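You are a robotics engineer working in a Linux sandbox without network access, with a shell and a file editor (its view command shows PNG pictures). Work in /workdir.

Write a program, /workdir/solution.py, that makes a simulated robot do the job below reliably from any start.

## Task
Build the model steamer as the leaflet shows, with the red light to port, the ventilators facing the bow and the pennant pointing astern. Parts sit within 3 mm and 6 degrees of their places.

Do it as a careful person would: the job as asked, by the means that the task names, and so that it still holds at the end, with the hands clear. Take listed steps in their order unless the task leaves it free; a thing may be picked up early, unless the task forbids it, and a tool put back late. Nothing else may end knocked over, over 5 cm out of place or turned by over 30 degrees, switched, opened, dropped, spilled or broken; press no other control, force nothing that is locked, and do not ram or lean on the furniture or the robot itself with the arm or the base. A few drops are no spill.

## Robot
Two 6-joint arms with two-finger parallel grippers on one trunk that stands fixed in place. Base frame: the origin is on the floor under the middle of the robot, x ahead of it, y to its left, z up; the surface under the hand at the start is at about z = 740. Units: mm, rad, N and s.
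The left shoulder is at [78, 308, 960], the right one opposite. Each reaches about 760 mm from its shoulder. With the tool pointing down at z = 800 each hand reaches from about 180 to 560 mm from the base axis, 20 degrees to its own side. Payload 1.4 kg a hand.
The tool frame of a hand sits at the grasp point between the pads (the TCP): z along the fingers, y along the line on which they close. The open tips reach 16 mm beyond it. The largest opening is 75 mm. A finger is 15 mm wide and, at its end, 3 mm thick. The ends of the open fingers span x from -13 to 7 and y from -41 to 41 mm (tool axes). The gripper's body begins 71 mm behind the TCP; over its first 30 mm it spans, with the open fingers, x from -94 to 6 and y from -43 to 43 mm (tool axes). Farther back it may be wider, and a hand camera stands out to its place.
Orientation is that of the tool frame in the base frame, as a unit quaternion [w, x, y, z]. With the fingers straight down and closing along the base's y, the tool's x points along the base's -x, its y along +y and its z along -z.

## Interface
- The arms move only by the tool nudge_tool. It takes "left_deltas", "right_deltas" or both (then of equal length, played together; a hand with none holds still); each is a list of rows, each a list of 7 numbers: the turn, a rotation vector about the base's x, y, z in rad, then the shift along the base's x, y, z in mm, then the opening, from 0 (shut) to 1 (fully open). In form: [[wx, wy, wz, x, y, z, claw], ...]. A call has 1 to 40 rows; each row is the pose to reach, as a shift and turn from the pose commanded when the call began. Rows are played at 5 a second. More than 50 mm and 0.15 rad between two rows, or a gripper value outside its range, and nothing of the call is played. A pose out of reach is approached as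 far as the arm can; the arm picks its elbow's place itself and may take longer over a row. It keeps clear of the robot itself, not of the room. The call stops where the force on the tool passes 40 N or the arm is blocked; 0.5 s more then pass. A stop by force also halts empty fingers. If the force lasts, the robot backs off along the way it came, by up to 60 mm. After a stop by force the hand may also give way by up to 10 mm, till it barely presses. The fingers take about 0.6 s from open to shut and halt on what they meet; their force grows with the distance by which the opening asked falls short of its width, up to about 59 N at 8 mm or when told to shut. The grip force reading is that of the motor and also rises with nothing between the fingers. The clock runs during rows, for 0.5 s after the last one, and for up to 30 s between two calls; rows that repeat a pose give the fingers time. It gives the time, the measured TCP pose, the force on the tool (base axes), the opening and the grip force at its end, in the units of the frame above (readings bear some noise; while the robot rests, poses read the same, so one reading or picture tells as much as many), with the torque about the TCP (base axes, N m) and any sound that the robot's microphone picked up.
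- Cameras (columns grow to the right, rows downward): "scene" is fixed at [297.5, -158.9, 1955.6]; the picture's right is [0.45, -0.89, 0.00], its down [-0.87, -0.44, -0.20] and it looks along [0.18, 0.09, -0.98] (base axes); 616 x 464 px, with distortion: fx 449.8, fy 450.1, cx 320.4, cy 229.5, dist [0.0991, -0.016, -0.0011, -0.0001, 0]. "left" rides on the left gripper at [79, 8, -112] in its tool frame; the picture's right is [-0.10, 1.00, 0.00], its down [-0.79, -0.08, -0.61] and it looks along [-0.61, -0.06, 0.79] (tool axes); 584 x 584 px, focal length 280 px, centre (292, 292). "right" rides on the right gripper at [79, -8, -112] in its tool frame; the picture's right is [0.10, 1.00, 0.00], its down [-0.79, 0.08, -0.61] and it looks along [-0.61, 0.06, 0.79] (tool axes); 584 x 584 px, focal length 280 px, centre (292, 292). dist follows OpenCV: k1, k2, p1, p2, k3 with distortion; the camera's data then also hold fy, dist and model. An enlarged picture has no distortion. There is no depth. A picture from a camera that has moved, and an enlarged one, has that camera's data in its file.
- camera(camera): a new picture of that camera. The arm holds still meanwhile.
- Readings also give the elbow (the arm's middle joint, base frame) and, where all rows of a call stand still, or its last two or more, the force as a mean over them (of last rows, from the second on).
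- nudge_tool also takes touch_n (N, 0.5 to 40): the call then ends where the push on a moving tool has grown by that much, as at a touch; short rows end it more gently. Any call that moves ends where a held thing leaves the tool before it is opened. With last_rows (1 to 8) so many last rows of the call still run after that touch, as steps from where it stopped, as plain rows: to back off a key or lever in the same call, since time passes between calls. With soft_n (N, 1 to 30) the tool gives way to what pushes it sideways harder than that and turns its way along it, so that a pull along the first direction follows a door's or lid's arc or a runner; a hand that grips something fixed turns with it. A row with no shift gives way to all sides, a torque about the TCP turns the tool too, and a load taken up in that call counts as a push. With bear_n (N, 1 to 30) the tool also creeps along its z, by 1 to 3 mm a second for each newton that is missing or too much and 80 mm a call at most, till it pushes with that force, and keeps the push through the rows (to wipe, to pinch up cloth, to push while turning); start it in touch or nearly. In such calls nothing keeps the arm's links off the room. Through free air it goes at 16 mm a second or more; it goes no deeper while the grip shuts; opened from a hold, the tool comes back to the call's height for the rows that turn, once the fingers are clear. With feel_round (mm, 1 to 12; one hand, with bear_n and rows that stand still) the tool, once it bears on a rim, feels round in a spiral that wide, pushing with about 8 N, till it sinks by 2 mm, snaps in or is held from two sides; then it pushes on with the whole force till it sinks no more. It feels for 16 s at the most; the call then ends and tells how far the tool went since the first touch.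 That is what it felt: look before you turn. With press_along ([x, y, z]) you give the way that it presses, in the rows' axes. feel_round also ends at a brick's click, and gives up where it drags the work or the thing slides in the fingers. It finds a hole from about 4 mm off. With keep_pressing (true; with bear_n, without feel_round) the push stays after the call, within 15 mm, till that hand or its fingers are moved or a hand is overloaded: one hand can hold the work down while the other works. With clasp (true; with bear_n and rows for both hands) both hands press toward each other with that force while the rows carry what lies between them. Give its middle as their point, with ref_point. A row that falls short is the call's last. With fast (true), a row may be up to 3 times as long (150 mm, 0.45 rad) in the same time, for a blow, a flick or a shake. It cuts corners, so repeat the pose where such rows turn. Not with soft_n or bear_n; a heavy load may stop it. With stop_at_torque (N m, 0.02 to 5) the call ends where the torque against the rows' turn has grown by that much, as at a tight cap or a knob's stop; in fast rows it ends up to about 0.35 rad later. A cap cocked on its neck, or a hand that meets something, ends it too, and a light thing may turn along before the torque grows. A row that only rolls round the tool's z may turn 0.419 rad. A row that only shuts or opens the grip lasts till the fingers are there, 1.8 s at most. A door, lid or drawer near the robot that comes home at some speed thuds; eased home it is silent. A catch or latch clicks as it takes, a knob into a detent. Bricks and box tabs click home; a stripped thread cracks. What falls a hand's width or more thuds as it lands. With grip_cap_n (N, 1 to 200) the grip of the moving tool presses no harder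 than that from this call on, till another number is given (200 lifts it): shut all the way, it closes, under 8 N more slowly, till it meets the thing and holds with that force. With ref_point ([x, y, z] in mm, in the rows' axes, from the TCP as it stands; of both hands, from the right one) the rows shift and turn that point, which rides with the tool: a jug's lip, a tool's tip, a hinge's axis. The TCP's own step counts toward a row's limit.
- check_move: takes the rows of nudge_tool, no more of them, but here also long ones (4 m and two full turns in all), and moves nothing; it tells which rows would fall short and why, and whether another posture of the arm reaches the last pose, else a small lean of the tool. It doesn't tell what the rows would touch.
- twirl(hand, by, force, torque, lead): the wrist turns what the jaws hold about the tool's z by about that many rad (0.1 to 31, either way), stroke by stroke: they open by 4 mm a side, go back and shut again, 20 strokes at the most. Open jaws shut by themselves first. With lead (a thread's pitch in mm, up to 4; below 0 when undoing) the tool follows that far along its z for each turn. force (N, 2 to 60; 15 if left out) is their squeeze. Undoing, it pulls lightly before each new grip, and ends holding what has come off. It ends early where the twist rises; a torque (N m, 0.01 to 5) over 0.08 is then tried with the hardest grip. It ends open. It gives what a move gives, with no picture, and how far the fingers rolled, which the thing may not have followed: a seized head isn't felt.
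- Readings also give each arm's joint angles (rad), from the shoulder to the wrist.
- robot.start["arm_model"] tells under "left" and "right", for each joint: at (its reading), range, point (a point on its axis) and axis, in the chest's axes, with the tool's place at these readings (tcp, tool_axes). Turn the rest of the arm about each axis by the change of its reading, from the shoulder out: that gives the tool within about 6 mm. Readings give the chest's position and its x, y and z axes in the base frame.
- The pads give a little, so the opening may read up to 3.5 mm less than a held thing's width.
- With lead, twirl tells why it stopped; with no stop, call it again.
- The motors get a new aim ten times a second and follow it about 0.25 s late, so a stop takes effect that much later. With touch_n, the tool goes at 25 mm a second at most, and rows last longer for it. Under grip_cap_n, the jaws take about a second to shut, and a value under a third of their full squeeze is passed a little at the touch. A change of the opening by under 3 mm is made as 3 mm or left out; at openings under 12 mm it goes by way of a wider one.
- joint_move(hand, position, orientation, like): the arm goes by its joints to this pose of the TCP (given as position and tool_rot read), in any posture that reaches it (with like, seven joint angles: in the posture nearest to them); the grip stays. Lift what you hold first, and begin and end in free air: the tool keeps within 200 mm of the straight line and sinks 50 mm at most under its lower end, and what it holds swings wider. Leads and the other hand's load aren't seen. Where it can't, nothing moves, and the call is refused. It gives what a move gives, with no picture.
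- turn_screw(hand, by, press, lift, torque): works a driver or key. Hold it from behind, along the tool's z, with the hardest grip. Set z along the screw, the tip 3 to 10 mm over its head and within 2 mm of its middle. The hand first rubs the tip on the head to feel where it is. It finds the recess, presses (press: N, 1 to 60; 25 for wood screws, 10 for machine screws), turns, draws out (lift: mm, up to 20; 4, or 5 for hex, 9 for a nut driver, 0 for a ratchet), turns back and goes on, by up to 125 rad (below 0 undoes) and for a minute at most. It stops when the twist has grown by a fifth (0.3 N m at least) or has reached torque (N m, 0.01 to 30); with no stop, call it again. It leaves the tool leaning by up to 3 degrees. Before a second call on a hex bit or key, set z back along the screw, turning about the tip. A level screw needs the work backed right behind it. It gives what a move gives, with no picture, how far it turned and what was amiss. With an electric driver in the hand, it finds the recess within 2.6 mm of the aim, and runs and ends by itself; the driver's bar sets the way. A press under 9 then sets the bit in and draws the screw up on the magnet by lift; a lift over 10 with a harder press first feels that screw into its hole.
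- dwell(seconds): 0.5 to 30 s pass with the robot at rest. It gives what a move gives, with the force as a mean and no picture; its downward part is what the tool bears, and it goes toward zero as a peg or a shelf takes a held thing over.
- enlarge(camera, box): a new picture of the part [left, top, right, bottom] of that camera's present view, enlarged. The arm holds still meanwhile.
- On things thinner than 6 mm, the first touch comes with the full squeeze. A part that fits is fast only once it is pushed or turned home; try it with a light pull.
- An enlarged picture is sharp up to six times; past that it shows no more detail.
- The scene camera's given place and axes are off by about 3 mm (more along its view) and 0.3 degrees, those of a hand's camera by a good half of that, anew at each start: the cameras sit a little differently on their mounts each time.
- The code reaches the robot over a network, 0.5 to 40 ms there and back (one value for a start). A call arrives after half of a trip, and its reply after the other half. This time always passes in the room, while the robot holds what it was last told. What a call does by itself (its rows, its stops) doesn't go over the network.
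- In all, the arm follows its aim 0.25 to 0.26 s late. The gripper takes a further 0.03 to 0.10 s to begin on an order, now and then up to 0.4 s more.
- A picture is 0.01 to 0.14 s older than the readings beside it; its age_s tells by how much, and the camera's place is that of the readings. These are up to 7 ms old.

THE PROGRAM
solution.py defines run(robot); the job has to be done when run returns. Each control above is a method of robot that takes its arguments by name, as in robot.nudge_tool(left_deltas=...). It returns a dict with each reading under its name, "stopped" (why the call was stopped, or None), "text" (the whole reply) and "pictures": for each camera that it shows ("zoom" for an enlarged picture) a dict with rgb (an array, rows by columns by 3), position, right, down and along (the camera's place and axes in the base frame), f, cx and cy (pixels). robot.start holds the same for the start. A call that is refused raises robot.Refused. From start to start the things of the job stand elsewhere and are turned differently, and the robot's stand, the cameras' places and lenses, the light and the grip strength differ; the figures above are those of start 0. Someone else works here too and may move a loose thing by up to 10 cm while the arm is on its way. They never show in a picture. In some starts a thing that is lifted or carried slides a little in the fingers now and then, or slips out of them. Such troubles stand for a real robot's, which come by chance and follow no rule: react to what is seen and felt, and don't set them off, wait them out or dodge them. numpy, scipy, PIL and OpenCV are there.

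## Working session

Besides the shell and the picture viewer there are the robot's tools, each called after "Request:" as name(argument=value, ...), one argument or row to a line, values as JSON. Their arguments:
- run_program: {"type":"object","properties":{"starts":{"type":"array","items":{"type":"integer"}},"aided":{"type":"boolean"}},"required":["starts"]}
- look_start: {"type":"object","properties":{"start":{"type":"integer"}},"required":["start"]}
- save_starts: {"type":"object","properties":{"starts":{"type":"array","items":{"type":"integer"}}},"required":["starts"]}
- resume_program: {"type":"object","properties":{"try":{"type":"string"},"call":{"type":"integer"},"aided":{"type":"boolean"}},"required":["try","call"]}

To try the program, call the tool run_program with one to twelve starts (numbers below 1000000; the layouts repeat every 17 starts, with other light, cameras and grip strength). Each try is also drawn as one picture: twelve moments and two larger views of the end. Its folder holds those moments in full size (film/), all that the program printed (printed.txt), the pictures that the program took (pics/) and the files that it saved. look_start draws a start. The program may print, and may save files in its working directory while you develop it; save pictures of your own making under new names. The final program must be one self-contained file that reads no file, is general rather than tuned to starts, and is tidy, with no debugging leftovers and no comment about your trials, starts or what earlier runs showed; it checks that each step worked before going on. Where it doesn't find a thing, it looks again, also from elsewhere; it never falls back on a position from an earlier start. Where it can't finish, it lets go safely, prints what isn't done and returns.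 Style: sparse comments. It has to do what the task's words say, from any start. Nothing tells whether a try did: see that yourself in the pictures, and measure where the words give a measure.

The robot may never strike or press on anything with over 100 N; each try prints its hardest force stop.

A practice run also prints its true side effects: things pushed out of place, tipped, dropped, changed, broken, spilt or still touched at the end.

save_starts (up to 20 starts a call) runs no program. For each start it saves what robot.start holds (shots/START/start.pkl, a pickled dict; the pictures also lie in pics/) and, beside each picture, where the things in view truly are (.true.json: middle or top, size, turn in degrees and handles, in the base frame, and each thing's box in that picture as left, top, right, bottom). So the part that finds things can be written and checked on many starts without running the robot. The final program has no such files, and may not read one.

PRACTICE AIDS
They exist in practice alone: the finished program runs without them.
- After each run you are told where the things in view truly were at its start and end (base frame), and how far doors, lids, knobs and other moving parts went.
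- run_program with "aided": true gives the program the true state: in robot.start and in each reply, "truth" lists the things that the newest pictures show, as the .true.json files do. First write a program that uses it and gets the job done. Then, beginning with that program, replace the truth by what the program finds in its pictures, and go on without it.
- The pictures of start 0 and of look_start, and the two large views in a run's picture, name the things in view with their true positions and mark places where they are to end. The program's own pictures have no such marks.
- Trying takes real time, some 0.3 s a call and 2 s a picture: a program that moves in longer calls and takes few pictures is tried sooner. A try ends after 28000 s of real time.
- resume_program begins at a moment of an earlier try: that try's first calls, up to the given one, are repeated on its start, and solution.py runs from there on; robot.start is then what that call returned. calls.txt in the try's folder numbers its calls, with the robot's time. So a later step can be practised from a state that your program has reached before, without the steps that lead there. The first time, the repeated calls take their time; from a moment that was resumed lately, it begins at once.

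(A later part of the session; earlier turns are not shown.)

```bash
cd /workdir && ls -la . src && wc -l src/*.py
```

```text
.:
total 616
drwxr-xr-x  8 agent agent   4096 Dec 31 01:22 .
drwxr-xr-x 22 root  root    4096 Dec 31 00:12 ..
-rw-r--r--  1 agent agent   3087 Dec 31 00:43 ba.py
-rw-r--r--  1 agent agent    268 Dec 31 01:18 build.py
-rw-r--r--  1 agent agent  16789 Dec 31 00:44 cal0.pkl
-rw-r--r--  1 agent agent  18878 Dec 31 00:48 cal1.pkl
-rw-r--r--  1 agent agent  53126 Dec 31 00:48 cal2.pkl
-rw-r--r--  1 agent agent   1578 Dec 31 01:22 dev.py
-rw-r--r--  1 agent agent   1972 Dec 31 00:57 dry.py
-rw-r--r--  1 agent agent   1251 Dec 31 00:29 e1.py
-rw-r--r--  1 agent agent   1589 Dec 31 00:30 e2.py
-rw-r--r--  1 agent agent   2620 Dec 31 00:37 e3.py
-rw-r--r--  1 agent agent   2228 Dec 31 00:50 e4.py
-rw-r--r--  1 agent agent   1242 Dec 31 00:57 e5.py
-rw-r--r--  1 agent agent   2013 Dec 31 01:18 fake.py
-rw-r--r--  1 agent agent   1229 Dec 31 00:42 lib0.py
-rw-r--r--  1 agent agent 218241 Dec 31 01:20 log.pkl
-rw-r--r--  1 agent agent    620 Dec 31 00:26 mont.py
-rw-r--r--  1 agent agent   5838 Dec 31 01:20 notes.txt
-rw-r--r--  1 agent agent   5453 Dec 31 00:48 par.json
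drwxr-xr-x  2 agent agent   4096 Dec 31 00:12 pics
-rw-r--r--  1 agent agent   6380 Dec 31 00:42 pmodels.py
drwxr-xr-x 34 agent agent   4096 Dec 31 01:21 runs
drwxr-xr-x 19 agent agent   4096 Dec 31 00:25 shots
-rw-r--r--  1 agent agent  51404 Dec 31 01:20 solution.py
drwxr-xr-x  2 agent agent   4096 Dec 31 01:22 src
drwxr-xr-x  3 agent agent   4096 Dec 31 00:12 start0
-rw-r--r--  1 agent agent    477 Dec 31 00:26 t1.py
-rw-r--r--  1 agent agent   1607 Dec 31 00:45 t10.py
-rw-r--r--  1 agent agent    545 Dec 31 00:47 t11.py
-rw-r--r--  1 agent agent   1284 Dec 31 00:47 t12.py
-rw-r--r--  1 agent agent   1259 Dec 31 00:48 t13.py
-rw-r--r--  1 agent agent   2218 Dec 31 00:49 t14.py
-rw-r--r--  1 agent agent   1395 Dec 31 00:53 t15.py
-rw-r--r--  1 agent agent    802 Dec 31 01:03 t16.py
-rw-r--r--  1 agent agent   1851 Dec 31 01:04 t17.py
-rw-r--r--  1 agent agent    883 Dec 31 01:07 t18.py
-rw-r--r--  1 agent agent   1490 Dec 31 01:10 t19.py
-rw-r--r--  1 agent agent    546 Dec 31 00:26 t2.py
-rw-r--r--  1 agent agent    356 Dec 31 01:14 t20.py
-rw-r--r--  1 agent agent   1154 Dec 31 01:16 t21.py
-rw-r--r--  1 agent agent    810 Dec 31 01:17 t22.py
-rw-r--r--  1 agent agent   1083 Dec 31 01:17 t23.py
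-rw-r--r--  1 agent agent    745 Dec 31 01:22 t24.py
-rw-r--r--  1 agent agent    604 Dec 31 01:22 t25.py
-rw-r--r--  1 agent agent    740 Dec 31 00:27 t3.py
-rw-r--r--  1 agent agent    435 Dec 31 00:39 t4.py
-rw-r--r--  1 agent agent   1720 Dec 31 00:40 t5.py
-rw-r--r--  1 agent agent    398 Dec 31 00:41 t6.py
-rw-r--r--  1 agent agent    283 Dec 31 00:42 t7.py
-rw-r--r--  1 agent agent   1150 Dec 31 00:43 t8.py
-rw-r--r--  1 agent agent   1684 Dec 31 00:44 t9.py
-rw-r--r--  1 agent agent  41766 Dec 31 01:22 truth.pkl
drwxr-xr-x  2 agent agent   4096 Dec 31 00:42 v
-rw-r--r--  1 agent agent   1364 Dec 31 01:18 x1.py

src:
total 84
drwxr-xr-x 2 agent agent  4096 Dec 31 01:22 .
drwxr-xr-x 8 agent agent  4096 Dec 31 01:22 ..
-rw-r--r-- 1 agent agent  1854 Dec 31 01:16 a_math.py
-rw-r--r-- 1 agent agent  4730 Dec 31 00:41 b_shape.py
-rw-r--r-- 1 agent agent  9042 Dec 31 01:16 c_kit.py
-rw-r--r-- 1 agent agent  8801 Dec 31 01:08 d_see.py
-rw-r--r-- 1 agent agent 12258 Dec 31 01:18 e_arm.py
-rw-r--r-- 1 agent agent  6980 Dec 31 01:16 f_hand.py
-rw-r--r-- 1 agent agent  5052 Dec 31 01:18 g_site.py
-rw-r--r-- 1 agent agent  1887 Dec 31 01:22 h_find.py
-rw-r--r-- 1 agent agent  4085 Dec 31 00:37 k0.py
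-rw-r--r-- 1 agent agent  1321 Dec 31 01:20 zdev.py
   90 src/a_math.py
   96 src/b_shape.py
  188 src/c_kit.py
  189 src/d_see.py
  254 src/e_arm.py
  136 src/f_hand.py
  100 src/g_site.py
   35 src/h_find.py
   85 src/k0.py
   33 src/zdev.py
 1206 total
```

```bash
cd /workdir && cat src/a_math.py src/b_shape.py src/c_kit.py
```

```text
"""Builds the model steamer: finds the parts by fitting their shapes to pictures, then sets them by sight."""
import itertools
import math

import cv2
import numpy as np
from scipy.spatial import ConvexHull
from scipy.spatial.transform import Rotation

# ---------------------------------------------------------------- poses

DEG = math.pi / 180
UP = np.array([0.0, 0.0, 1.0])
norm = np.linalg.norm


def rx(a):
    c, s = math.cos(a), math.sin(a)
    return np.array([[1, 0, 0], [0, c, -s], [0, s, c]])


def ry(a):
    c, s = math.cos(a), math.sin(a)
    return np.array([[c, 0, s], [0, 1, 0], [-s, 0, c]])


def rz(a):
    c, s = math.cos(a), math.sin(a)
    return np.array([[c, -s, 0], [s, c, 0], [0, 0, 1]])


def rotmat(w):
    return cv2.Rodrigues(np.array(w, float))[0]


def rotvec(R):
    return Rotation.from_matrix(R).as_rotvec()


def pose(p=(0, 0, 0), R=None):
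    T = np.eye(4)
    T[:3, 3] = p
    if R is not None:
        T[:3, :3] = R
    return T


def inv(T):
    return pose(-T[:3, :3].T @ T[:3, 3], T[:3, :3].T)


def apply(T, P):
    return np.asarray(P, float) @ T[:3, :3].T + T[:3, 3]


def shifted(T, d):
    return pose(T[:3, 3] + d, T[:3, :3])


def twist(x, pivot):
    """The motion that turns by x[:3] about the pivot and shifts by x[3:]."""
    R = rotmat(x[:3])
    return pose(pivot - R @ pivot + x[3:], R)


def gap(A, B):
    """Turn and shift, in the outer axes, that take pose A to pose B."""
    return np.r_[rotvec(B[:3, :3] @ A[:3, :3].T), B[:3, 3] - A[:3, 3]]


def motion(move, pivot):
    """The inverse of twist."""
    return gap(pose(pivot), move @ pose(pivot))


def unit(v):
    return v / max(norm(v), 1e-9)


def wrap(a):
    return (a + math.pi) % (2 * math.pi) - math.pi


def yaw_of(T):
    return math.atan2(T[1, 0], T[0, 0])


def tilt_of(T):
    return math.acos(max(-1.0, min(1.0, T[2, 2])))


# ---------------------------------------------------------------- shapes made of convex solids


def box(x0, x1, y0, y1, z0, z1):
    return np.array(list(itertools.product((x0, x1), (y0, y1), (z0, z1))), float)


def block(lx, ly, z0, z1, x=0.0, y=0.0):
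    return box(x - lx / 2, x + lx / 2, y - ly / 2, y + ly / 2, z0, z1)


def lathe(profile, x=0.0, y=0.0, n=32):
    a = np.arange(n) * 2 * math.pi / n
    return np.array([(x + r * math.cos(t), y + r * math.sin(t), z) for r, z in profile for t in a])


def rod(r, z0, z1, x=0.0, y=0.0, n=32):
    return lathe([(r, z0), (r, z1)], x, y, n)


def mirrored(rows):
    return np.array([(x, s * y, z) for x, y, z in rows for s in (1, -1)], float)


class Shape:
    """Convex solids (points, colour), with samples along their edges and on their faces."""

    def __init__(self, solids, step=1.0):
        self.solids = [np.asarray(points, float) for points, _ in solids]
        self.points = np.vstack(self.solids)
        self.low, self.high = self.points.min(0), self.points.max(0)
        self.centre = (self.low + self.high) / 2
        self.radius = norm(self.points - self.centre, axis=1).max()
        hulls = [ConvexHull(points) for points in self.solids]
        self.planes = [np.unique(h.equations.round(5), axis=0) for h in hulls]
        self.boxes = np.array([(points.min(0), points.max(0)) for points in self.solids])
        rng = np.random.default_rng(0)
        edges, faces, first = [], [], 0
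        for k, (hull, (points, colour)) in enumerate(zip(hulls, solids)):
            normals = hull.equations[:, :3]
            for i, corners in enumerate(hull.simplices):
                for c, j in enumerate(hull.neighbors[i]):
                    if j > i and normals[i] @ normals[j] < 0.99999:
                        a, b = np.delete(corners, c)
                        length = norm(points[a] - points[b])
                        n = max(1, round(length / step))
                        edges += [(first + a, first + b, (m + 0.5) / n, length / n, *normals[i], *normals[j])
                                  for m in range(n) if length > 0.3]
                tri = points[corners]
                area = norm(np.cross(tri[1] - tri[0], tri[2] - tri[0])) / 2
                n = int(area / (2 * step) ** 2 + rng.random())
                faces += [(*p, *normals[i], k) for p in rng.dirichlet((1, 1, 1), n) @ tri]
            first += len(points)
        edges, faces = rng.permutation(np.array(edges)), rng.permutation(np.array(faces))
        self.ends, self.share, self.length = edges[:, :2].astype(int), edges[:, 2:3], edges[:, 3]
        self.n1, self.n2 = edges[:, 4:7], edges[:, 7:10]
        a, b = self.points[self.ends[:, 0]], self.points[self.ends[:, 1]]
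        self.edge, self.along = a + (b - a) * self.share, (b - a) / norm(b - a, axis=1)[:, None]
        self.crease = (self.n1 * self.n2).sum(1) < math.cos(33 * DEG)
        faces = faces[self.distance(faces[:, :3] + 0.06 * faces[:, 3:6]) > 0.03]
        self.skin, self.skin_normal = faces[:, :3], faces[:, 3:6]
        self.skin_colour = np.array([solids[int(k)][1] for k in faces[:, 6]])

    def distance(self, P, reach=10.0):
        """About how far points lie outside the shape, up to reach."""
        out = np.full(len(P), float(reach))
        for planes, (low, high) in zip(self.planes, self.boxes):
            near = np.flatnonzero(((P > low - reach) & (P < high + reach)).all(1))
            if len(near):
                Q = P[near]
                boxed = norm(np.maximum(np.maximum(low - Q, Q - high), 0), axis=1)
                d = (Q @ planes[:, :3].T + planes[:, 3]).max(1)
                out[near] = np.minimum(out[near], np.where(d > 0, np.maximum(d, boxed), d))
        return out

    def hides(self, eye, P, margin=0.0):
        """Which points the shape hides from the eye."""
        hidden = np.zeros(len(P), bool)
        rays = P - eye
        reach = norm(rays, axis=1)
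        rays = rays / reach[:, None]
        middles = self.boxes.mean(1) - eye
        radii = norm(self.boxes[:, 1] - self.boxes[:, 0], axis=1) / 2 + margin
        ahead = rays @ middles.T
        close = ((middles ** 2).sum(1) - ahead ** 2 < radii ** 2) & (ahead - radii < reach[:, None])
        for k in np.flatnonzero(close.any(0)):
            i, planes = np.flatnonzero(close[:, k] & ~hidden), self.planes[k]
            slope = rays[i] @ planes[:, :3].T
            slope[np.abs(slope) < 1e-9] = 1e-9
            t = (margin - planes[:, :3] @ eye - planes[:, 3]) / slope
            enter = np.where(slope < 0, t, 0).max(1)
            leave = np.where(slope > 0, t, np.inf).min(1)
            hidden[i] = enter < np.minimum(leave - 0.05, reach[i] - 0.4)
        return hidden


# ---------------------------------------------------------------- the kit
# Ship axes: x to the bow, y to port, z up from the mat. A part's origin is the middle of its foot.

MAT_TOP, MAT_THICK, MAIN_DECK = 750.0, 10.0, 84.6
MAT = (-378.9, 378.9, -264.0, 63.6)
TABLE = (-598.0, 598.0, -298.0, 498.0)
SHEER = [(-220, 0.01), (-218, 10.7), (-212, 20.7), (-200, 31.5), (-185, 39.6), (-160, 47.2), (-130, 50.1), (60, 50.1),
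         (100, 48.0), (130, 42.6), (160, 33.1), (185, 21.8), (205, 10.2), (220.2, 0.01)]
RACK_HOLES = {'foremast': (230, -240, 0), 'mainmast': (280, -240, 0), 'flagstaff': (330, -240, 0)}


def peg(x, y, z, r, h, bevel=1.2):
    return lathe([(r, z), (r, z + h - bevel), (r - bevel, z + h)], x, y, 20), 'wood'


def hole(r, z, x=0.0, y=0.0):
    return rod(r, z - 0.1, z + 0.1, x, y, 24), 'dark'


def slipway():
    """What stands fast: the hull on its stand, the mat and the rack."""
    z = MAIN_DECK
    return [(mirrored([(x, y, h) for x, y in SHEER for h in (z, z - 6.4)]), 'wood'),
            hole(2.95, z, -208), hole(4.9, z, -148), hole(4.9, z, 145),
            (block(27, 38, z, z + 6.6, -118), 'brown'), (block(27, 38, z, z + 6.6, 108), 'brown'),
            peg(-35, 0, z, 2.6, 39.5), peg(25, 0, z, 2.6, 39.5), peg(178, 0, z, 2.8, 10.3),
            peg(-178, 12, z, 2.3, 8.3), peg(-178, -12, z, 2.3, 8.3),
            (block(317, 87.6, 0, 11.3), 'dark'), (box(*MAT, -1, 0), 'mat'), (box(210, 350, -255, -225, 0, 20), 'wood')]


def belly():
    rows = [(x * k, y * k * k, z) for x, y in SHEER for k, z in ((0.995, 76), (0.98, 52))]
    return [(mirrored(rows + [(-170, 10, 22), (185, 2, 22), (-120, 30, 24), (100, 30, 24)]), 'dark')]


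def easel():
    return [(np.array([(x, y, z) for x in (105, 560) for y, z in ((100, -10), (285, 270), (330, -10))], float), 'white')]


def saloon():
    windows = [(block(9.7, 0.4, 12.2, 20.8, 20 * k, y), 'dark') for k in range(-3, 4) for y in (28, -28)]
    return [(block(150, 56, 0, 28), 'white'), hole(3.05, 28, 30), hole(3.05, 28, -30), *windows]


def boat_deck():
    pegs = ((-61, 38, 2.1, 7), (-33, 38, 2.1, 7), (22, 38, 3.1, 10), (72, 41, 2.6, 8), (63, 12, 2.6, 10))
    return [(block(170, 98, 0, 4.7), 'brown'), (box(-66, 36, -13, 13, 4.7, 19.7), 'white'), peg(14, 0, 19.7, 5, 16, 1.5),
            *[(block(11.7, 15.8, 19.6, 19.9, x), 'dark') for x in (-52, -34, -16)],
            *[peg(x, s * y, 4.7, r, h) for x, y, r, h in pegs for s in (1, -1)]]


def wheelhouse():
    return [(block(29.8, 43.8, 0, 28), 'teak'), (block(29.8, 43.8, 28, 30), 'white'), peg(0, 0, 30, 2.9, 8),
            *[(block(0.4, 10, 14.7, 24, x, y), 'dark') for x in (14.9, -14.9) for y in (-13, 0, 13)],
            *[(block(18.2, 0.4, 14.7, 24, 0, y), 'dark') for y in (21.9, -21.9)]]


def cabin():
    ports = [(rod(2.8, y - 0.2, y + 0.2, 0, 11.6, 20)[:, [0, 2, 1]], 'dark') for y in (21.9, -21.9)]
    return [(block(27.9, 43.8, 0, 20.1), 'white'), (block(27.9, 43.8, 20.1, 22), 'grey'), *ports]


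def hatch():
    return [(block(34, 45.9, 0, 15.7), 'grey'), *[(block(2.1, 45, 15.6, 16, x), 'dark') for x in (8, -8)]]


def funnel():
    bands = (0, 35.7, 41, 50.7, 56, 67.9)
    return [(rod(12.9, a, b), c) for a, b, c in zip(bands, bands[1:], ('dark', 'white', 'red', 'white', 'dark'))]


def binnacle():
    return [(lathe([(7.45, 0), (7.45, 12.8), (7.0, 15.6), (6.0, 17.9), (4.1, 19.8), (0.5, 20)]), 'brass')]


def capstan():
    return [(lathe([(9, 0), (9, 3.3), (6, 9)]), 'blue'), (rod(6.5, 3, 14), 'blue'), (rod(11, 14, 18.9), 'blue')]


def side_light(colour):
    return [(rod(6.45, 0, 3), 'brass'), (lathe([(6.45, 3), (6.45, 14.9), (3.05, 19)]), colour)]


def barrel():
    return [(rod(9, 0, 16), 'white'), (rod(3.6, -0.1, 16.1), 'dark')]


def ventilator():
    ahead = pose((0, 0, 35), ry(math.pi / 2))
    cowl = lathe([(3, -7.1), (7.4, -2.2), (8.95, 8)])
    return [(rod(6.3, 0, 31.2), 'yellow'), (apply(ahead, cowl), 'yellow'), (apply(ahead, rod(8.85, 7.9, 8.2)), 'red')]


def lifeboat():
    def ring(z, beam, length):
        lines = ((0, 10.1), (10, 9.45), (19, 7.8), (26, 5.4), (30.5, 3), (33, 0.3))
        return [(s * x * length / 33, y * beam, z) for x, y in lines for s in (1, -1)]
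    ridge = [(s * x, 0.4, z) for x, z in ((10, 22.6), (30.5, 21)) for s in (1, -1)]
    return [(block(41.7, 12.8, 0, 9.9), 'teak'), (mirrored(ring(18.8, 1, 33) + ridge), 'orange'),
            (mirrored(ring(18.8, 1, 33) + ring(12.7, 0.92, 31.3) + ring(7.8, 0.57, 26.5)), 'white')]


def foremast():
    return [(lathe([(3.4, 0), (4.9, 1.5), (5.1, 105)]), 'yellow'), (rod(7.05, 105, 108), 'yellow'),
            (lathe([(3.6, 108), (3.6, 151.5), (2.1, 153)]), 'yellow')]


def mainmast():
    return [(lathe([(3.3, 0), (4.8, 1.5), (4.8, 99.7)]), 'teak'), (lathe([(4.8, 99.7), (2.9, 145)]), 'dark')]


def flagstaff():
    return [(lathe([(2.1, 0), (3.1, 1), (3.1, 80)]), 'white'),
            (mirrored([(3.1, 0.7, 58.4), (3.1, 0.7, 78), (36, 0.7, 68)]), 'red')]


class Kind:
    """A sort of part: its shape, the turns that leave it the same, its ways of lying and where to pinch it."""

    def __init__(self, solids, order, step, pinch_at, pinch_turns=(0,), leans=(0,), pegs_apart=0.0, widest=68.0):
        self.shape, self.round, self.pegs_apart, self.widest = Shape(solids, step), order > 2, pegs_apart, widest
        self.same = np.array([pose(R=rz(2 * math.pi * k / order)) for k in range(order)])
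        self.pinch_at, self.pinch_turns, self.leans = np.array(pinch_at, float), pinch_turns, leans
        volumes = [ConvexHull(points).volume for points in self.shape.solids]
        self.mass_centre = np.average(self.shape.boxes.mean(1), 0, volumes)
        self.rests = self.find_rests()

    def find_rests(self):
        """The poses in which it lies still on a level top, upright first."""
        points, rests, downs = self.shape.points - self.mass_centre, [np.eye(4)], [-UP]
        facets = ConvexHull(points).equations
        for *down, depth in facets[np.argsort(-facets[:, 3])]:
            R = Rotation.align_vectors([-UP], [down])[0].as_matrix()
            rocked = [rz(k * math.pi / 4) @ (0.16, 0, -1) @ R for k in range(8)]
            steady = min((points @ unit(d)).max() for d in rocked) > -depth - 0.03
            if steady and (self.same[:, :3, :3] @ down @ np.transpose(downs)).max() < 0.9:
                downs.append(down)
                rests.append(pose((*-(R @ self.mass_centre)[:2], -(self.shape.points @ R[2]).min()), R))
        return rests


def make_kinds():
    def axis(*heights):
        return [(0, 0, z) for z in heights]
    square, around = (0, 90), range(0, 360, 15)
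    return {
        'saloon': Kind(saloon(), 2, 1.5, [(x, 0, 16) for x in (-25, 0, 25)], (0,), (0, 7, -7, 14, -14, 20, -20), 60),
        'boat deck': Kind(boat_deck(), 1, 1.2, [(14, 0, 27), (-15, 0, 13), (5, 0, 13)], around, (0,), 60, 28),
        'funnel': Kind(funnel(), 24, 0.8, axis(25, 36, 48, 58)),
        'wheelhouse': Kind(wheelhouse(), 2, 0.7, axis(15, 21), square, (0,), 24),
        'lifeboat': Kind(lifeboat(), 2, 0.7, axis(13, 16), square, (0, 10, -10, 20, -20, 30, -30, 40, -40), 28),
        'ventilator': Kind(ventilator(), 1, 0.5, axis(14, 20, 34), around),
        'binnacle': Kind(binnacle(), 24, 0.4, axis(8, 11)),
        'green light': Kind(side_light('green'), 24, 0.4, axis(8, 11)),
        'red light': Kind(side_light('red'), 24, 0.4, axis(8, 11)),
        'capstan': Kind(capstan(), 24, 0.5, axis(12, 16)),
        'stern cabin': Kind(cabin(), 2, 0.7, axis(11, 15), square, (0,), 24),
        'hatch cover': Kind(hatch(), 2, 0.7, axis(9, 12), square, (0,), 40),
        'flagstaff': Kind(flagstaff(), 1, 0.5, axis(36, 46, 72), around, widest=7),
        'mainmast': Kind(mainmast(), 24, 0.7, axis(42, 55, 70, 90)),
        'foremast': Kind(foremast(), 24, 0.7, axis(42, 55, 70, 90, 130)),
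        'lamp': Kind(barrel(), 24, 0.4, axis(8, 11)),
    }


# The leaflet's order: the part, what carries it, its place there, its turn, and how far it slides home.
LEAFLET = [
    ('saloon', None, (-5, 0, MAIN_DECK), 0, 39.5),
    ('boat deck', None, (0, 0, MAIN_DECK + 28), 0, 11.5),
    ('funnel', 'boat deck', (14, 0, 19.7), 0, 16),
    ('wheelhouse', 'boat deck', (63, 0, 4.7), 0, 10),
    ('lifeboat', 'boat deck', (-47, 38, 4.7), 0, 7),
    ('lifeboat', 'boat deck', (-47, -38, 4.7), 0, 7),
    ('ventilator', 'boat deck', (22, 38, 4.7), 0, 10),
    ('ventilator', 'boat deck', (22, -38, 4.7), 0, 10),
    ('binnacle', 'wheelhouse', (0, 0, 30), 0, 8),
    ('red light', 'boat deck', (72, 41, 4.7), 0, 8),
    ('green light', 'boat deck', (72, -41, 4.7), 0, 8),
    ('capstan', None, (178, 0, MAIN_DECK), 0, 10.3),
    ('stern cabin', None, (-178, 0, MAIN_DECK), 0, 8.3),
    ('hatch cover', None, (-118, 0, MAIN_DECK), 0, 6.6),
    ('hatch cover', None, (108, 0, MAIN_DECK), 0, 6.6),
    ('flagstaff', None, (-208, 0, MAIN_DECK - 16), 180, 16),
    ('mainmast', None, (-148, 0, MAIN_DECK - 20), 0, 20),
    ('foremast', None, (145, 0, MAIN_DECK - 20), 0, 20),
    ('lamp', 'foremast', (0, 0, 108), 0, 45),
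]
```

```bash
cd /workdir && cat src/d_see.py src/e_arm.py
```

```text
# ---------------------------------------------------------------- fitting shapes to pictures


def camera_pose(data):
    u, _, v = np.linalg.svd(np.array([data['right'], data['down'], data['along']], float).T)
    return pose(data['position'], u @ v)


class Picture:
    """One picture; T is where its camera is believed to be."""

    def __init__(self, data):
        self.T = self.read = camera_pose(data)
        self.f, self.c = float(data['f']), np.array([data['cx'], data['cy']], float) - 0.5
        rgb = np.ascontiguousarray(data['rgb'][..., :3])
        if np.any(data.get('dist', 0)):
            K = np.array([[self.f, 0, self.c[0]], [0, data.get('fy', self.f), self.c[1]], [0, 0, 1]])
            plain = K.copy()
            plain[1, 1] = self.f
            rgb = cv2.undistort(rgb, K, np.array(data['dist'], float), None, plain)
        self.rgb = cv2.GaussianBlur(rgb.astype(np.float32), (0, 0), 0.7)
        self.size = np.array(rgb.shape[1::-1])
        self.maps = {}

    def project(self, P):
        Q = (np.asarray(P, float) - self.T[:3, 3]) @ self.T[:3, :3]
        depth = np.maximum(Q[..., 2:], 1e-3)
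        return Q[..., :2] / depth * self.f + self.c, depth[..., 0]

    def inside(self, uv, border=3):
        return ((uv >= border) & (uv <= self.size - 1 - border)).all(-1)

    def rays(self, uv):
        uv = np.asarray(uv, float)
        return np.concatenate([(uv - self.c) / self.f, np.ones(uv.shape[:-1] + (1,))], -1) @ self.T[:3, :3].T

    def on_level(self, uv, z):
        d = self.rays(uv)
        return self.T[:3, 3] + d * (z - self.T[2, 3]) / np.minimum(d[..., 2:], -1e-6)

    def sample(self, uv, image=None):
        uv = np.asarray(uv, np.float32)
        flat = uv.reshape(len(uv), -1, 2)
        image = self.rgb if image is None else image
        out = cv2.remap(image, flat[..., 0], flat[..., 1], cv2.INTER_LINEAR, borderMode=cv2.BORDER_REPLICATE)
        return out.reshape(uv.shape[:-1] + image.shape[2:])


def unhidden(eye, P, bodies):
    """Bodies are (shape, pose, margin)."""
    seen = np.ones(len(P), bool)
    for shape, T, margin in bodies:
        i = np.flatnonzero(seen)
        if len(i):
            back = inv(T)
            seen[i] = ~shape.hides(apply(back, eye), apply(back, P[i]), margin)
    return seen


def outline(pic, shape, T, blockers=(), spacing=3.0, most=500):
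    """The shape's edge samples that show in a picture: index, point, pixel, normal in the picture, depth."""
    eye = pic.T[:3, 3]
    sight = apply(inv(T), eye) - shape.edge
    reach = norm(sight, axis=1)
    a, b = (sight * shape.n1).sum(1) / reach, (sight * shape.n2).sum(1) / reach
    i = np.flatnonzero(((a > 0) != (b > 0)) | (shape.crease & (np.minimum(a, b) > 0.1)))
    P = apply(T, shape.edge[i])
    uv, depth = pic.project(P)
    run = pic.project(P + 0.1 * shape.along[i] @ T[:3, :3].T)[0] - uv
    scale = norm(run, axis=1) + 1e-9
    keep = pic.inside(uv) & (depth > 30)
    wanted = scale * 10 * shape.length[i] / spacing
    wanted *= min(1.0, most / max(np.minimum(wanted, 1)[keep].sum(), 1))
    keep = np.flatnonzero(keep & (i / len(shape.edge) < wanted))
    keep = keep[unhidden(eye, P[keep], [(shape, T, 0.0), *blockers])]
    normal = run[keep][:, ::-1] * (1, -1) / scale[keep, None]
    return i[keep], P[keep], uv[keep], normal, depth[keep]


def find_edges(pic, uv, normal, reach):
    """How far along each normal the likeliest edge lies, and how clear it is (0 to 1)."""
    r = int(math.ceil(reach)) + 2
    steps = np.arange(-r, r + 1.0)
    side = normal[:, ::-1] * (1, -1)
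    grid = (uv[:, None, None] + steps[:, None, None] * normal[:, None, None]
            + np.array([-1.5, 0, 1.5])[:, None] * side[:, None, None])
    line = pic.sample(grid).mean(2)
    level = (line[:, 2:] + line[:, :-2]).mean(2) / 2
    slope = norm(line[:, 2:] - line[:, :-2], axis=2) / np.sqrt(level + 30)
    left, mid, right = slope[:, :-2], slope[:, 1:-1], slope[:, 2:]
    clear = np.clip((mid - 0.35) / 1.3, 0, 1) * ((mid >= left) & (mid > right))
    k = (clear * mid ** 0.3 * np.exp(-0.5 * (steps[2:-2] / (0.6 * reach)) ** 2)).argmax(1)
    n = np.arange(len(uv))
    left, mid, right = left[n, k], mid[n, k], right[n, k]
    return steps[2:-2][k] + 0.5 * (left - right) / np.minimum(left - 2 * mid + right, -1e-6), clear[n, k]


def edge_gradient(pic, uv, normal, depth):
    """Pixels along the normal for each mm that a point moves."""
    g = np.c_[normal * pic.f, -(normal * (uv - pic.c)).sum(1)] / depth[:, None]
    return g @ pic.T[:3, :3].T


class Fit:
    def __init__(self, move, info, support, count):
        self.move, self.info, self.support, self.count = move, info, support, count


def align(pics, bodies, pivot, prior, blockers=(), reaches=(8, 5, 3, 2, 2), start=None, most=400):
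    """The common motion about a pivot that lays the bodies' (shape, pose) edges on those of the pictures."""
    x = np.zeros(6) if start is None else np.array(start, float)
    info, support, count = np.zeros((6, 6)), 0.0, 0
    for reach in reaches:
        move = twist(x, pivot)
        moved = [(shape, move @ T, 0.0) for shape, T in bodies]
        rows = []
        for pic in pics:
            for k, (shape, T, _) in enumerate(moved):
                _, P, uv, normal, depth = outline(pic, shape, T, [*moved[:k], *moved[k + 1:], *blockers], most=most)
                if len(P):
                    off, clear = find_edges(pic, uv, normal, reach)
                    g = edge_gradient(pic, uv, normal, depth)
                    noise = np.hypot(0.15 + 0.12 * reach, 0.05 * pic.f / depth)
                    rows.append(np.c_[np.cross(P - pivot - x[3:], g), g, off, clear, noise])
        if not rows:
            return Fit(move, info, 0.0, 0)
        rows = np.vstack(rows)
        J, off, clear, noise = rows[:, :6], rows[:, 6], rows[:, 7], rows[:, 8]
        step = np.zeros(6)
        for width in (4.0, 3.0, 2.0, 1.5, 1.5):
            w = 0.25 * clear / noise ** 2 / (1 + ((off - J @ step) / (width * noise)) ** 2) ** 2
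            info = J.T @ (J * w[:, None])
            step = np.linalg.solve(info + prior, J.T @ (w * off) - prior @ x)
        x = np.r_[rotvec(rotmat(step[:3]) @ rotmat(x[:3])), x[3:] + step[3:]]
        support = float((clear * np.exp(-0.5 * ((off - J @ step) / (1.5 * noise)) ** 2)).mean())
        count = len(off)
    return Fit(twist(x, pivot), info, support, count)


def spread(turn, shift, R=np.eye(3)):
    """The weight of a belief with these deviations (degrees, mm) along the axes R."""
    W = np.zeros((6, 6))
    W[:3, :3] = R @ np.diag(1 / (np.broadcast_to(turn, 3) * DEG) ** 2) @ R.T
    W[3:, 3:] = R @ np.diag(1 / np.broadcast_to(shift, 3).astype(float) ** 2) @ R.T
    return W


def edge_maps(pic, slack):
    """For eight directions of the normal: how much of such an edge lies within slack pixels."""
    if slack not in pic.maps:
        gx, gy = (cv2.Sobel(pic.rgb, cv2.CV_32F, *d, scale=0.25) for d in ((1, 0), (0, 1)))
        xx, yy, xy = (gx * gx).sum(2), (gy * gy).sum(2), (gx * gy).sum(2)
        clear = np.clip((np.sqrt((xx + yy) / (pic.rgb.mean(2) + 30)) - 0.5) / 1.8, 0, 1)
        angle = np.arctan2(2 * xy, xx - yy)
        disc = cv2.getStructuringElement(cv2.MORPH_ELLIPSE, (slack | 1, slack | 1))
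        maps = []
        for k in range(8):
            m = clear * np.clip((np.cos(angle - k * math.pi / 4) - 0.55) / 0.35, 0, 1)
            m = cv2.GaussianBlur(cv2.dilate(m, disc), (0, 0), 0.4 * slack)
            maps.append(m - 0.6 * cv2.blur(m, (10 * slack + 1,) * 2))
        pic.maps[slack] = np.array(maps)
    return pic.maps[slack]


def direction_bins(normal):
    return np.round(np.arctan2(normal[:, 1], normal[:, 0]) / (math.pi / 8)).astype(int) % 8


def best_turns(pic, bodies, pivot, blockers, span, keep=4):
    """Turns of the bodies about a pivot, within span degrees, that match the picture best."""
    found = [outline(pic, s, T, [*[(*b, 0.0) for b in bodies if b[1] is not T], *blockers], 6.0, 200) for s, T in bodies]
    P, bins = np.vstack([f[1] for f in found]), direction_bins(np.vstack([f[3] for f in found]))
    if len(P) < 20:
        return [np.zeros(3)]
    steps = np.linspace(-span, span, 15) * DEG
    turns = np.array(list(itertools.product(steps, repeat=3)))
    maps = edge_maps(pic, 5)
    scores = []
    for some in np.array_split(turns, 15):
        uv = pic.project((P - pivot) @ Rotation.from_rotvec(some).as_matrix().transpose(0, 2, 1) + pivot)[0]
        u, v = np.clip(uv + 0.5, 0, pic.size - 1).astype(int).transpose(2, 0, 1)
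        scores.append((maps[bins, v, u] * pic.inside(uv)).sum(1))
    best = []
    for i in np.argsort(-np.concatenate(scores))[:300]:
        if len(best) < keep and all(norm(turns[i] - t) > 2.5 * DEG for t in best):
            best.append(turns[i])
    return best


# ---------------------------------------------------------------- the arms

LOWEST = np.array([-140, -80, 27, -86, -86, -116]) * DEG
HIGHEST = np.array([140, 112, 170, 86, 86, 116]) * DEG
FRICTION = np.array([0.28, 0.8, 0.72, 0.55, 0.55, 0.38]) * DEG
STIFFNESS = np.array([80, 80, 80, 10, 10, 10]) * 1000.0
WRIST_TO_TCP = np.array([44.0, 0.0, 166.35])
FOREARM, CRANK = math.hypot(60, 245), math.atan2(60, 245)
OPEN = 75.0


def chain(q):
    """The tool's pose, and a point and the axis of each joint, seen from the arm's foot."""
    A = rz(q[0])
    shoulder = 20 * A[:, 0]
    elbow = shoulder + A @ ry(q[1]) @ (0, 0, 264)
    wrist = elbow + A @ ry(q[1] + q[2]) @ (-60, 0, 245)
    link = A @ ry(q[1] + q[2] + q[3])
    knuckle = wrist + 74 * link[:, 2]
    R = link @ rx(q[4]) @ rz(q[5])
    return (pose(knuckle + R @ WRIST_TO_TCP, R), np.array([np.zeros(3), shoulder, elbow, wrist, knuckle, knuckle]),
            np.array([UP, A[:, 1], A[:, 1], A[:, 1], link[:, 0], R[:, 2]]))


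def unchain(T):
    """Joint angles for an array of tool poses; nan where the arm is too short."""
    R = T[..., :3, :3]
    w = T[..., :3, 3] - R @ WRIST_TO_TCP
    swing = np.arctan2(w[..., 1], w[..., 0])
    c, s = np.cos(swing)[..., None], np.sin(swing)[..., None]
    out, across = c * R[..., 0, :] + s * R[..., 1, :], c * R[..., 1, :] - s * R[..., 0, :]
    pitch = np.arctan2(out[..., 2], R[..., 2, 2]) % (2 * math.pi)
    x, z = np.hypot(w[..., 0], w[..., 1]) - 20 - 74 * np.sin(pitch), w[..., 2] - 74 * np.cos(pitch)
    with np.errstate(invalid='ignore'):
        bend = np.arccos((x * x + z * z - 264 ** 2 - FOREARM ** 2) / (2 * 264 * FOREARM))
    lift = np.arctan2(x, z) - np.arctan2(FOREARM * np.sin(bend), 264 + FOREARM * np.cos(bend))
    return np.stack([swing, lift, bend + CRANK, pitch - lift - bend - CRANK,
                     -np.arcsin(np.clip(across[..., 2], -1, 1)), np.arctan2(across[..., 0], across[..., 1])], -1)


def leeway(q):
    """Degrees to the nearest joint limit."""
    return np.nan_to_num(np.minimum(q - LOWEST, HIGHEST - q).min(-1) / DEG, nan=-99.0)


def weight_torques(q):
    upper, fore, hand = np.sin(q[..., 1]), np.sin(q[..., 1] + q[..., 2] - CRANK), np.sin(q[..., 1:4].sum(-1))
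    return np.stack([8.2 * upper + 4.7 * fore + 1.5 * hand, 4.7 * fore + 1.5 * hand, 1.5 * hand], -1)


def tool(p, yaw=0.0, tilt=0.0):
    return pose(p, rz(yaw) @ ry(math.pi - tilt))


class Arm:
    """One arm. It learns from its pictures how far the real hand is from where the motors say."""

    FOOT, JOINTS, SAG, MOUNT, PLAY, SLACK = (slice(a, b) for a, b in ((0, 6), (6, 12), (12, 15), (15, 21), (21, 27), (27, 30)))
    DOUBT = np.r_[[0.6 * DEG] * 3, 10, 10, 8, np.array([1, 1, 1.2, 3.5, 3, 3.5]) * DEG, np.array([0.03, 0.07, 0.25]) * DEG,
                  [0.2 * DEG] * 3, [1.7] * 3, np.array([0.2, 0.06, 0.06, 0.1, 0.13, 0.1]) * DEG, [0.35] * 3]

    def __init__(self, robot, hand):
        self.robot, self.hand, self.side = robot, hand, 1.0 if hand == 'left' else -1.0
        self.foot = pose((60, 300 * self.side, 960))
        self.error, self.cov = np.zeros(30), np.diag(self.DOUBT ** 2)
        self.error[self.SAG] = np.array([0.05, 0.1, 0.65]) * DEG
        self.q = None
        self.read(robot.start)
        first = robot.start['pictures'][hand]
        self.mount = inv(self.foot @ chain(self.q)[0]) @ camera_pose(first)
        self.f, self.size = first['f'], len(first['rgb'])
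        self.aim, self.claw, self.zeal = self.q.copy(), 1.0, np.ones(6)
        self.held, self.grip, self.in_step = None, None, False

    def read(self, reply):
        j, s = reply[self.hand + '_joint angles'], -self.side
        q = np.array([s * j[0], j[1], j[3], j[4], s * (j[5] - math.pi / 2), s * j[6]])
        w, *xyz = reply[self.hand + '_tool_rot']
        told = pose(reply[self.hand + '_position'], Rotation.from_quat([*xyz, w]).as_matrix())
        self.width = float(reply[self.hand + '_grip_width'])
        T, points, axes = chain(q)
        J, W = np.c_[axes, np.cross(axes, T[:3, 3] - points)].T, spread(0.05, 0.08)
        q = q + np.linalg.solve(J.T @ W @ J + np.eye(6) / (0.04 * DEG) ** 2, J.T @ W @ gap(self.foot @ T, told))
        if self.q is not None:
            moved = np.abs(q - self.q)
            keep = np.ones(30)
            keep[self.PLAY] = np.exp(-moved / (1.0 * DEG) - moved.max() / (30 * DEG))
            keep[self.SLACK] = math.exp(-moved.max() / (10 * DEG))
            self.error *= keep
            self.cov = self.cov * np.outer(keep, keep) + np.diag(self.DOUBT ** 2 * (1 - keep ** 2))
        self.q = q

    def bent(self, q):
        out = self.error[self.JOINTS] + self.error[self.PLAY] + 0 * q
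        out[..., 1:4] += weight_torques(q) * self.error[self.SAG]
        return out

    def base(self):
        e = self.error
        return pose(self.foot[:3, 3] + e[3:6] + e[self.SLACK], rotmat(e[:3]))

    def pose(self, q=None):
        q = self.q if q is None else q
        return self.base() @ chain(q + self.bent(q))[0]

    def eye(self):
        e = self.error[self.MOUNT]
        return twist(e, self.mount[:3, 3]) @ self.mount

    def solve(self, T):
        q = unchain(inv(self.base()) @ T)
        return q - self.bent(q - self.error[self.JOINTS])

    def jacobian(self, point, q=None):
        q = self.q if q is None else q
        base = self.base()
        _, points, axes = chain(q + self.bent(q))
        axes = axes @ base[:3, :3].T
        return np.c_[axes, np.cross(axes, point - apply(base, points))].T

    def sensitivity(self, point, with_arm=True):
        """How each unknown error turns the camera about a point and shifts it there."""
        T, J = self.pose(), self.jacobian(point)
        R, lens = T[:3, :3], apply(T, self.mount[:3, 3])
        H = np.zeros((6, 30))
        H[:3, 15:18], H[3:, 15:18], H[3:, 18:21] = R, np.cross(R.T, point - lens).T, R
        if with_arm:
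            H[:3, :3], H[3:, :3] = np.eye(3), np.cross(np.eye(3), point - self.foot[:3, 3]).T
            H[3:, 3:6] = H[3:, self.SLACK] = np.eye(3)
            H[:, self.JOINTS] = H[:, self.PLAY] = J
            H[:, self.SAG] = J[:, 1:4] * weight_torques(self.q)
        return H

    def learn(self, camera, pivot, info, with_arm=True):
        """Takes in where the camera was found, from evidence of that weight about the pivot."""
        H = self.sensitivity(pivot, with_arm)
        S, gain = H @ self.cov @ H.T, self.cov @ H.T
        before = self.pose()
        for _ in range(3):
            now = (self.pose() if with_arm else before) @ self.eye()
            self.error += gain @ np.linalg.solve(S, motion(camera @ inv(now), pivot))
        self.cov -= gain @ np.linalg.solve(info @ S + np.eye(6), info) @ gain.T
        self.cov = (self.cov + self.cov.T) / 2

    def camera(self):
        return self.pose() @ self.eye()

    def doubt(self, pivot, with_arm=True):
        H = self.sensitivity(pivot, with_arm)
        return H @ self.cov @ H.T

    def play(self, path, opening=None, **options):
        """Commands a row of joint angles after another; tells whether all of them were played."""
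        if opening is not None:
            self.claw = min(1.0, max(0.0, opening / OPEN))
        for first in range(0, len(path), 40):
            some, origin = path[first:first + 40], chain(self.aim)[0]
            rows = [[*gap(origin, chain(q)[0]).tolist(), self.claw] for q in some]
            reply = self.robot.nudge_tool(**{self.hand + '_deltas': rows}, **options)
            self.read(reply)
            self.aim = np.array(some[-1])
            if reply['stopped']:
                self.aim, self.in_step = self.q.copy(), False
                return False
        return True

    def jump(self, q):
        """Goes to joint angles by an absolute order, which also tells what the arm is aiming at."""
        T = self.foot @ chain(q)[0]
        x, y, z, w = Rotation.from_matrix(T[:3, :3]).as_quat().tolist()
        s = -self.side
        like = [float(a) for a in (s * q[0], q[1], 0, q[2], q[3], s * q[4] + math.pi / 2, s * q[5])]
        self.read(self.robot.joint_move(hand=self.hand, position=T[:3, 3].tolist(), orientation=[w, x, y, z], like=like))
        self.aim, self.in_step = np.array(q), True

    def rows(self, via, step):
        """Splits a path in joint space into rows of about step mm."""
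        path, last = [], via[0]
        for q in via[1:]:
            move = gap(chain(last)[0], chain(q)[0])
            n = int(max(norm(move[3:]) / step, norm(move[:3]) / (0.003 * step), np.abs(q - last).max() / (0.003 * step))) + 1
            path += [last + (q - last) * (i + 1) / n for i in range(n)]
            last = q
        return path

    def follow(self, via, step=35.0, opening=None):
        """Moves through joint angles, leaning into each joint's friction on the way."""
        path = np.array([self.q, *self.rows([self.q, *via], step)])
        lean = FRICTION * np.clip(np.diff(path, axis=0) / (0.04 * DEG), -1, 1)
        ahead = list(path[1:] + lean)
        rows = self.rows([self.aim, self.q + lean[0], *ahead, ahead[-1], path[-1]], 47.0)
        return self.play(rows, opening)

    def glide(self, T, step=8.0):
        """Moves the tool along a straight line."""
        start = self.pose()
        move = gap(start, T)
        n = int(norm(move[3:]) / 10) + 1
        via = self.solve(np.array([twist(move * (i + 1) / n, start[:3, 3]) @ start for i in range(n)]))
        if np.isnan(via).any():
            return False
        return self.follow(list(np.clip(via, LOWEST, HIGHEST)), step)

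    def tap(self, wanted):
        """Moves sticking joints a little by a short pulse, and learns how hard each needs to be tapped."""
        before = self.q.copy()
        pulse = np.sign(wanted) * (1.25 * FRICTION + np.abs(wanted) * (4.0, 2.0, 2.6, 2.3, 2.5, 2.5)) * self.zeal
        rest = before + wanted
        done = self.play(self.rows([self.aim, before, before + np.clip(pulse, -3 * DEG, 3 * DEG), rest, rest], 47.0))
        for j in np.flatnonzero(wanted):
            share = (self.q[j] - before[j]) / wanted[j]
            self.zeal[j] = np.clip(self.zeal[j] * (1 + 0.18 * np.clip(1 - share, -1, 1)), 0.7, 2.0)
        return done

    def trim(self, offset, T, weight, tries=8):
        """Brings the frame at offset from the tool to the pose T, until the weighted error is below one."""
        for _ in range(tries):
            now = self.pose() @ offset
            miss, J = weight @ gap(now, T), weight @ self.jacobian(now[:3, 3])
            if norm(miss) < 1:
                return True
            options = []
            for count in (1, 2, 3, 4, 6):
                for joints in map(list, itertools.combinations(range(6), count)):
                    A = J[:, joints]
                    dq = np.linalg.solve(A.T @ A + np.diag(0.02 * (A * A).sum(0) + 10), A.T @ miss)
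                    scatter = norm(A, axis=0) * np.hypot(0.13 * FRICTION[joints] + 0.04 * DEG, 0.25 * dq)
                    blocked = (self.q[joints] + dq < LOWEST[joints]) | (self.q[joints] + dq > HIGHEST[joints])
                    options.append((norm(miss - A @ dq) ** 2 + norm(scatter) ** 2 + 1e3 * blocked.any(), joints, dq))
            _, joints, dq = min(options, key=lambda option: option[0])
            wanted = np.zeros(6)
            wanted[joints] = dq
            if not (self.follow([self.q + wanted], 8.0) if np.abs(dq).max() > 0.8 * DEG else self.tap(wanted)):
                return False
        return norm(weight @ gap(self.pose() @ offset, T)) < 1

    def picture(self, data):
        pic = Picture(data)
        pic.T = self.camera()
        return pic

    def shoot(self):
        return self.picture(self.robot.camera(camera=self.hand)['pictures'][self.hand])

    def enlarge(self, centre, half):
        half = min(max(half, self.size / 12), self.size / 2)
        centre = np.clip(centre, half, self.size - half)
        box = [int(round(v)) for v in (*(centre - half), *(centre + half))]
        return self.picture(self.robot.enlarge(camera=self.hand, box=box)['pictures']['zoom'])

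    def zoom(self, point, radius):
        x, y, depth = apply(inv(self.camera()), point)
        return self.enlarge(self.size / 2 + self.f * np.array([x, y]) / depth, self.f * radius / depth)
```

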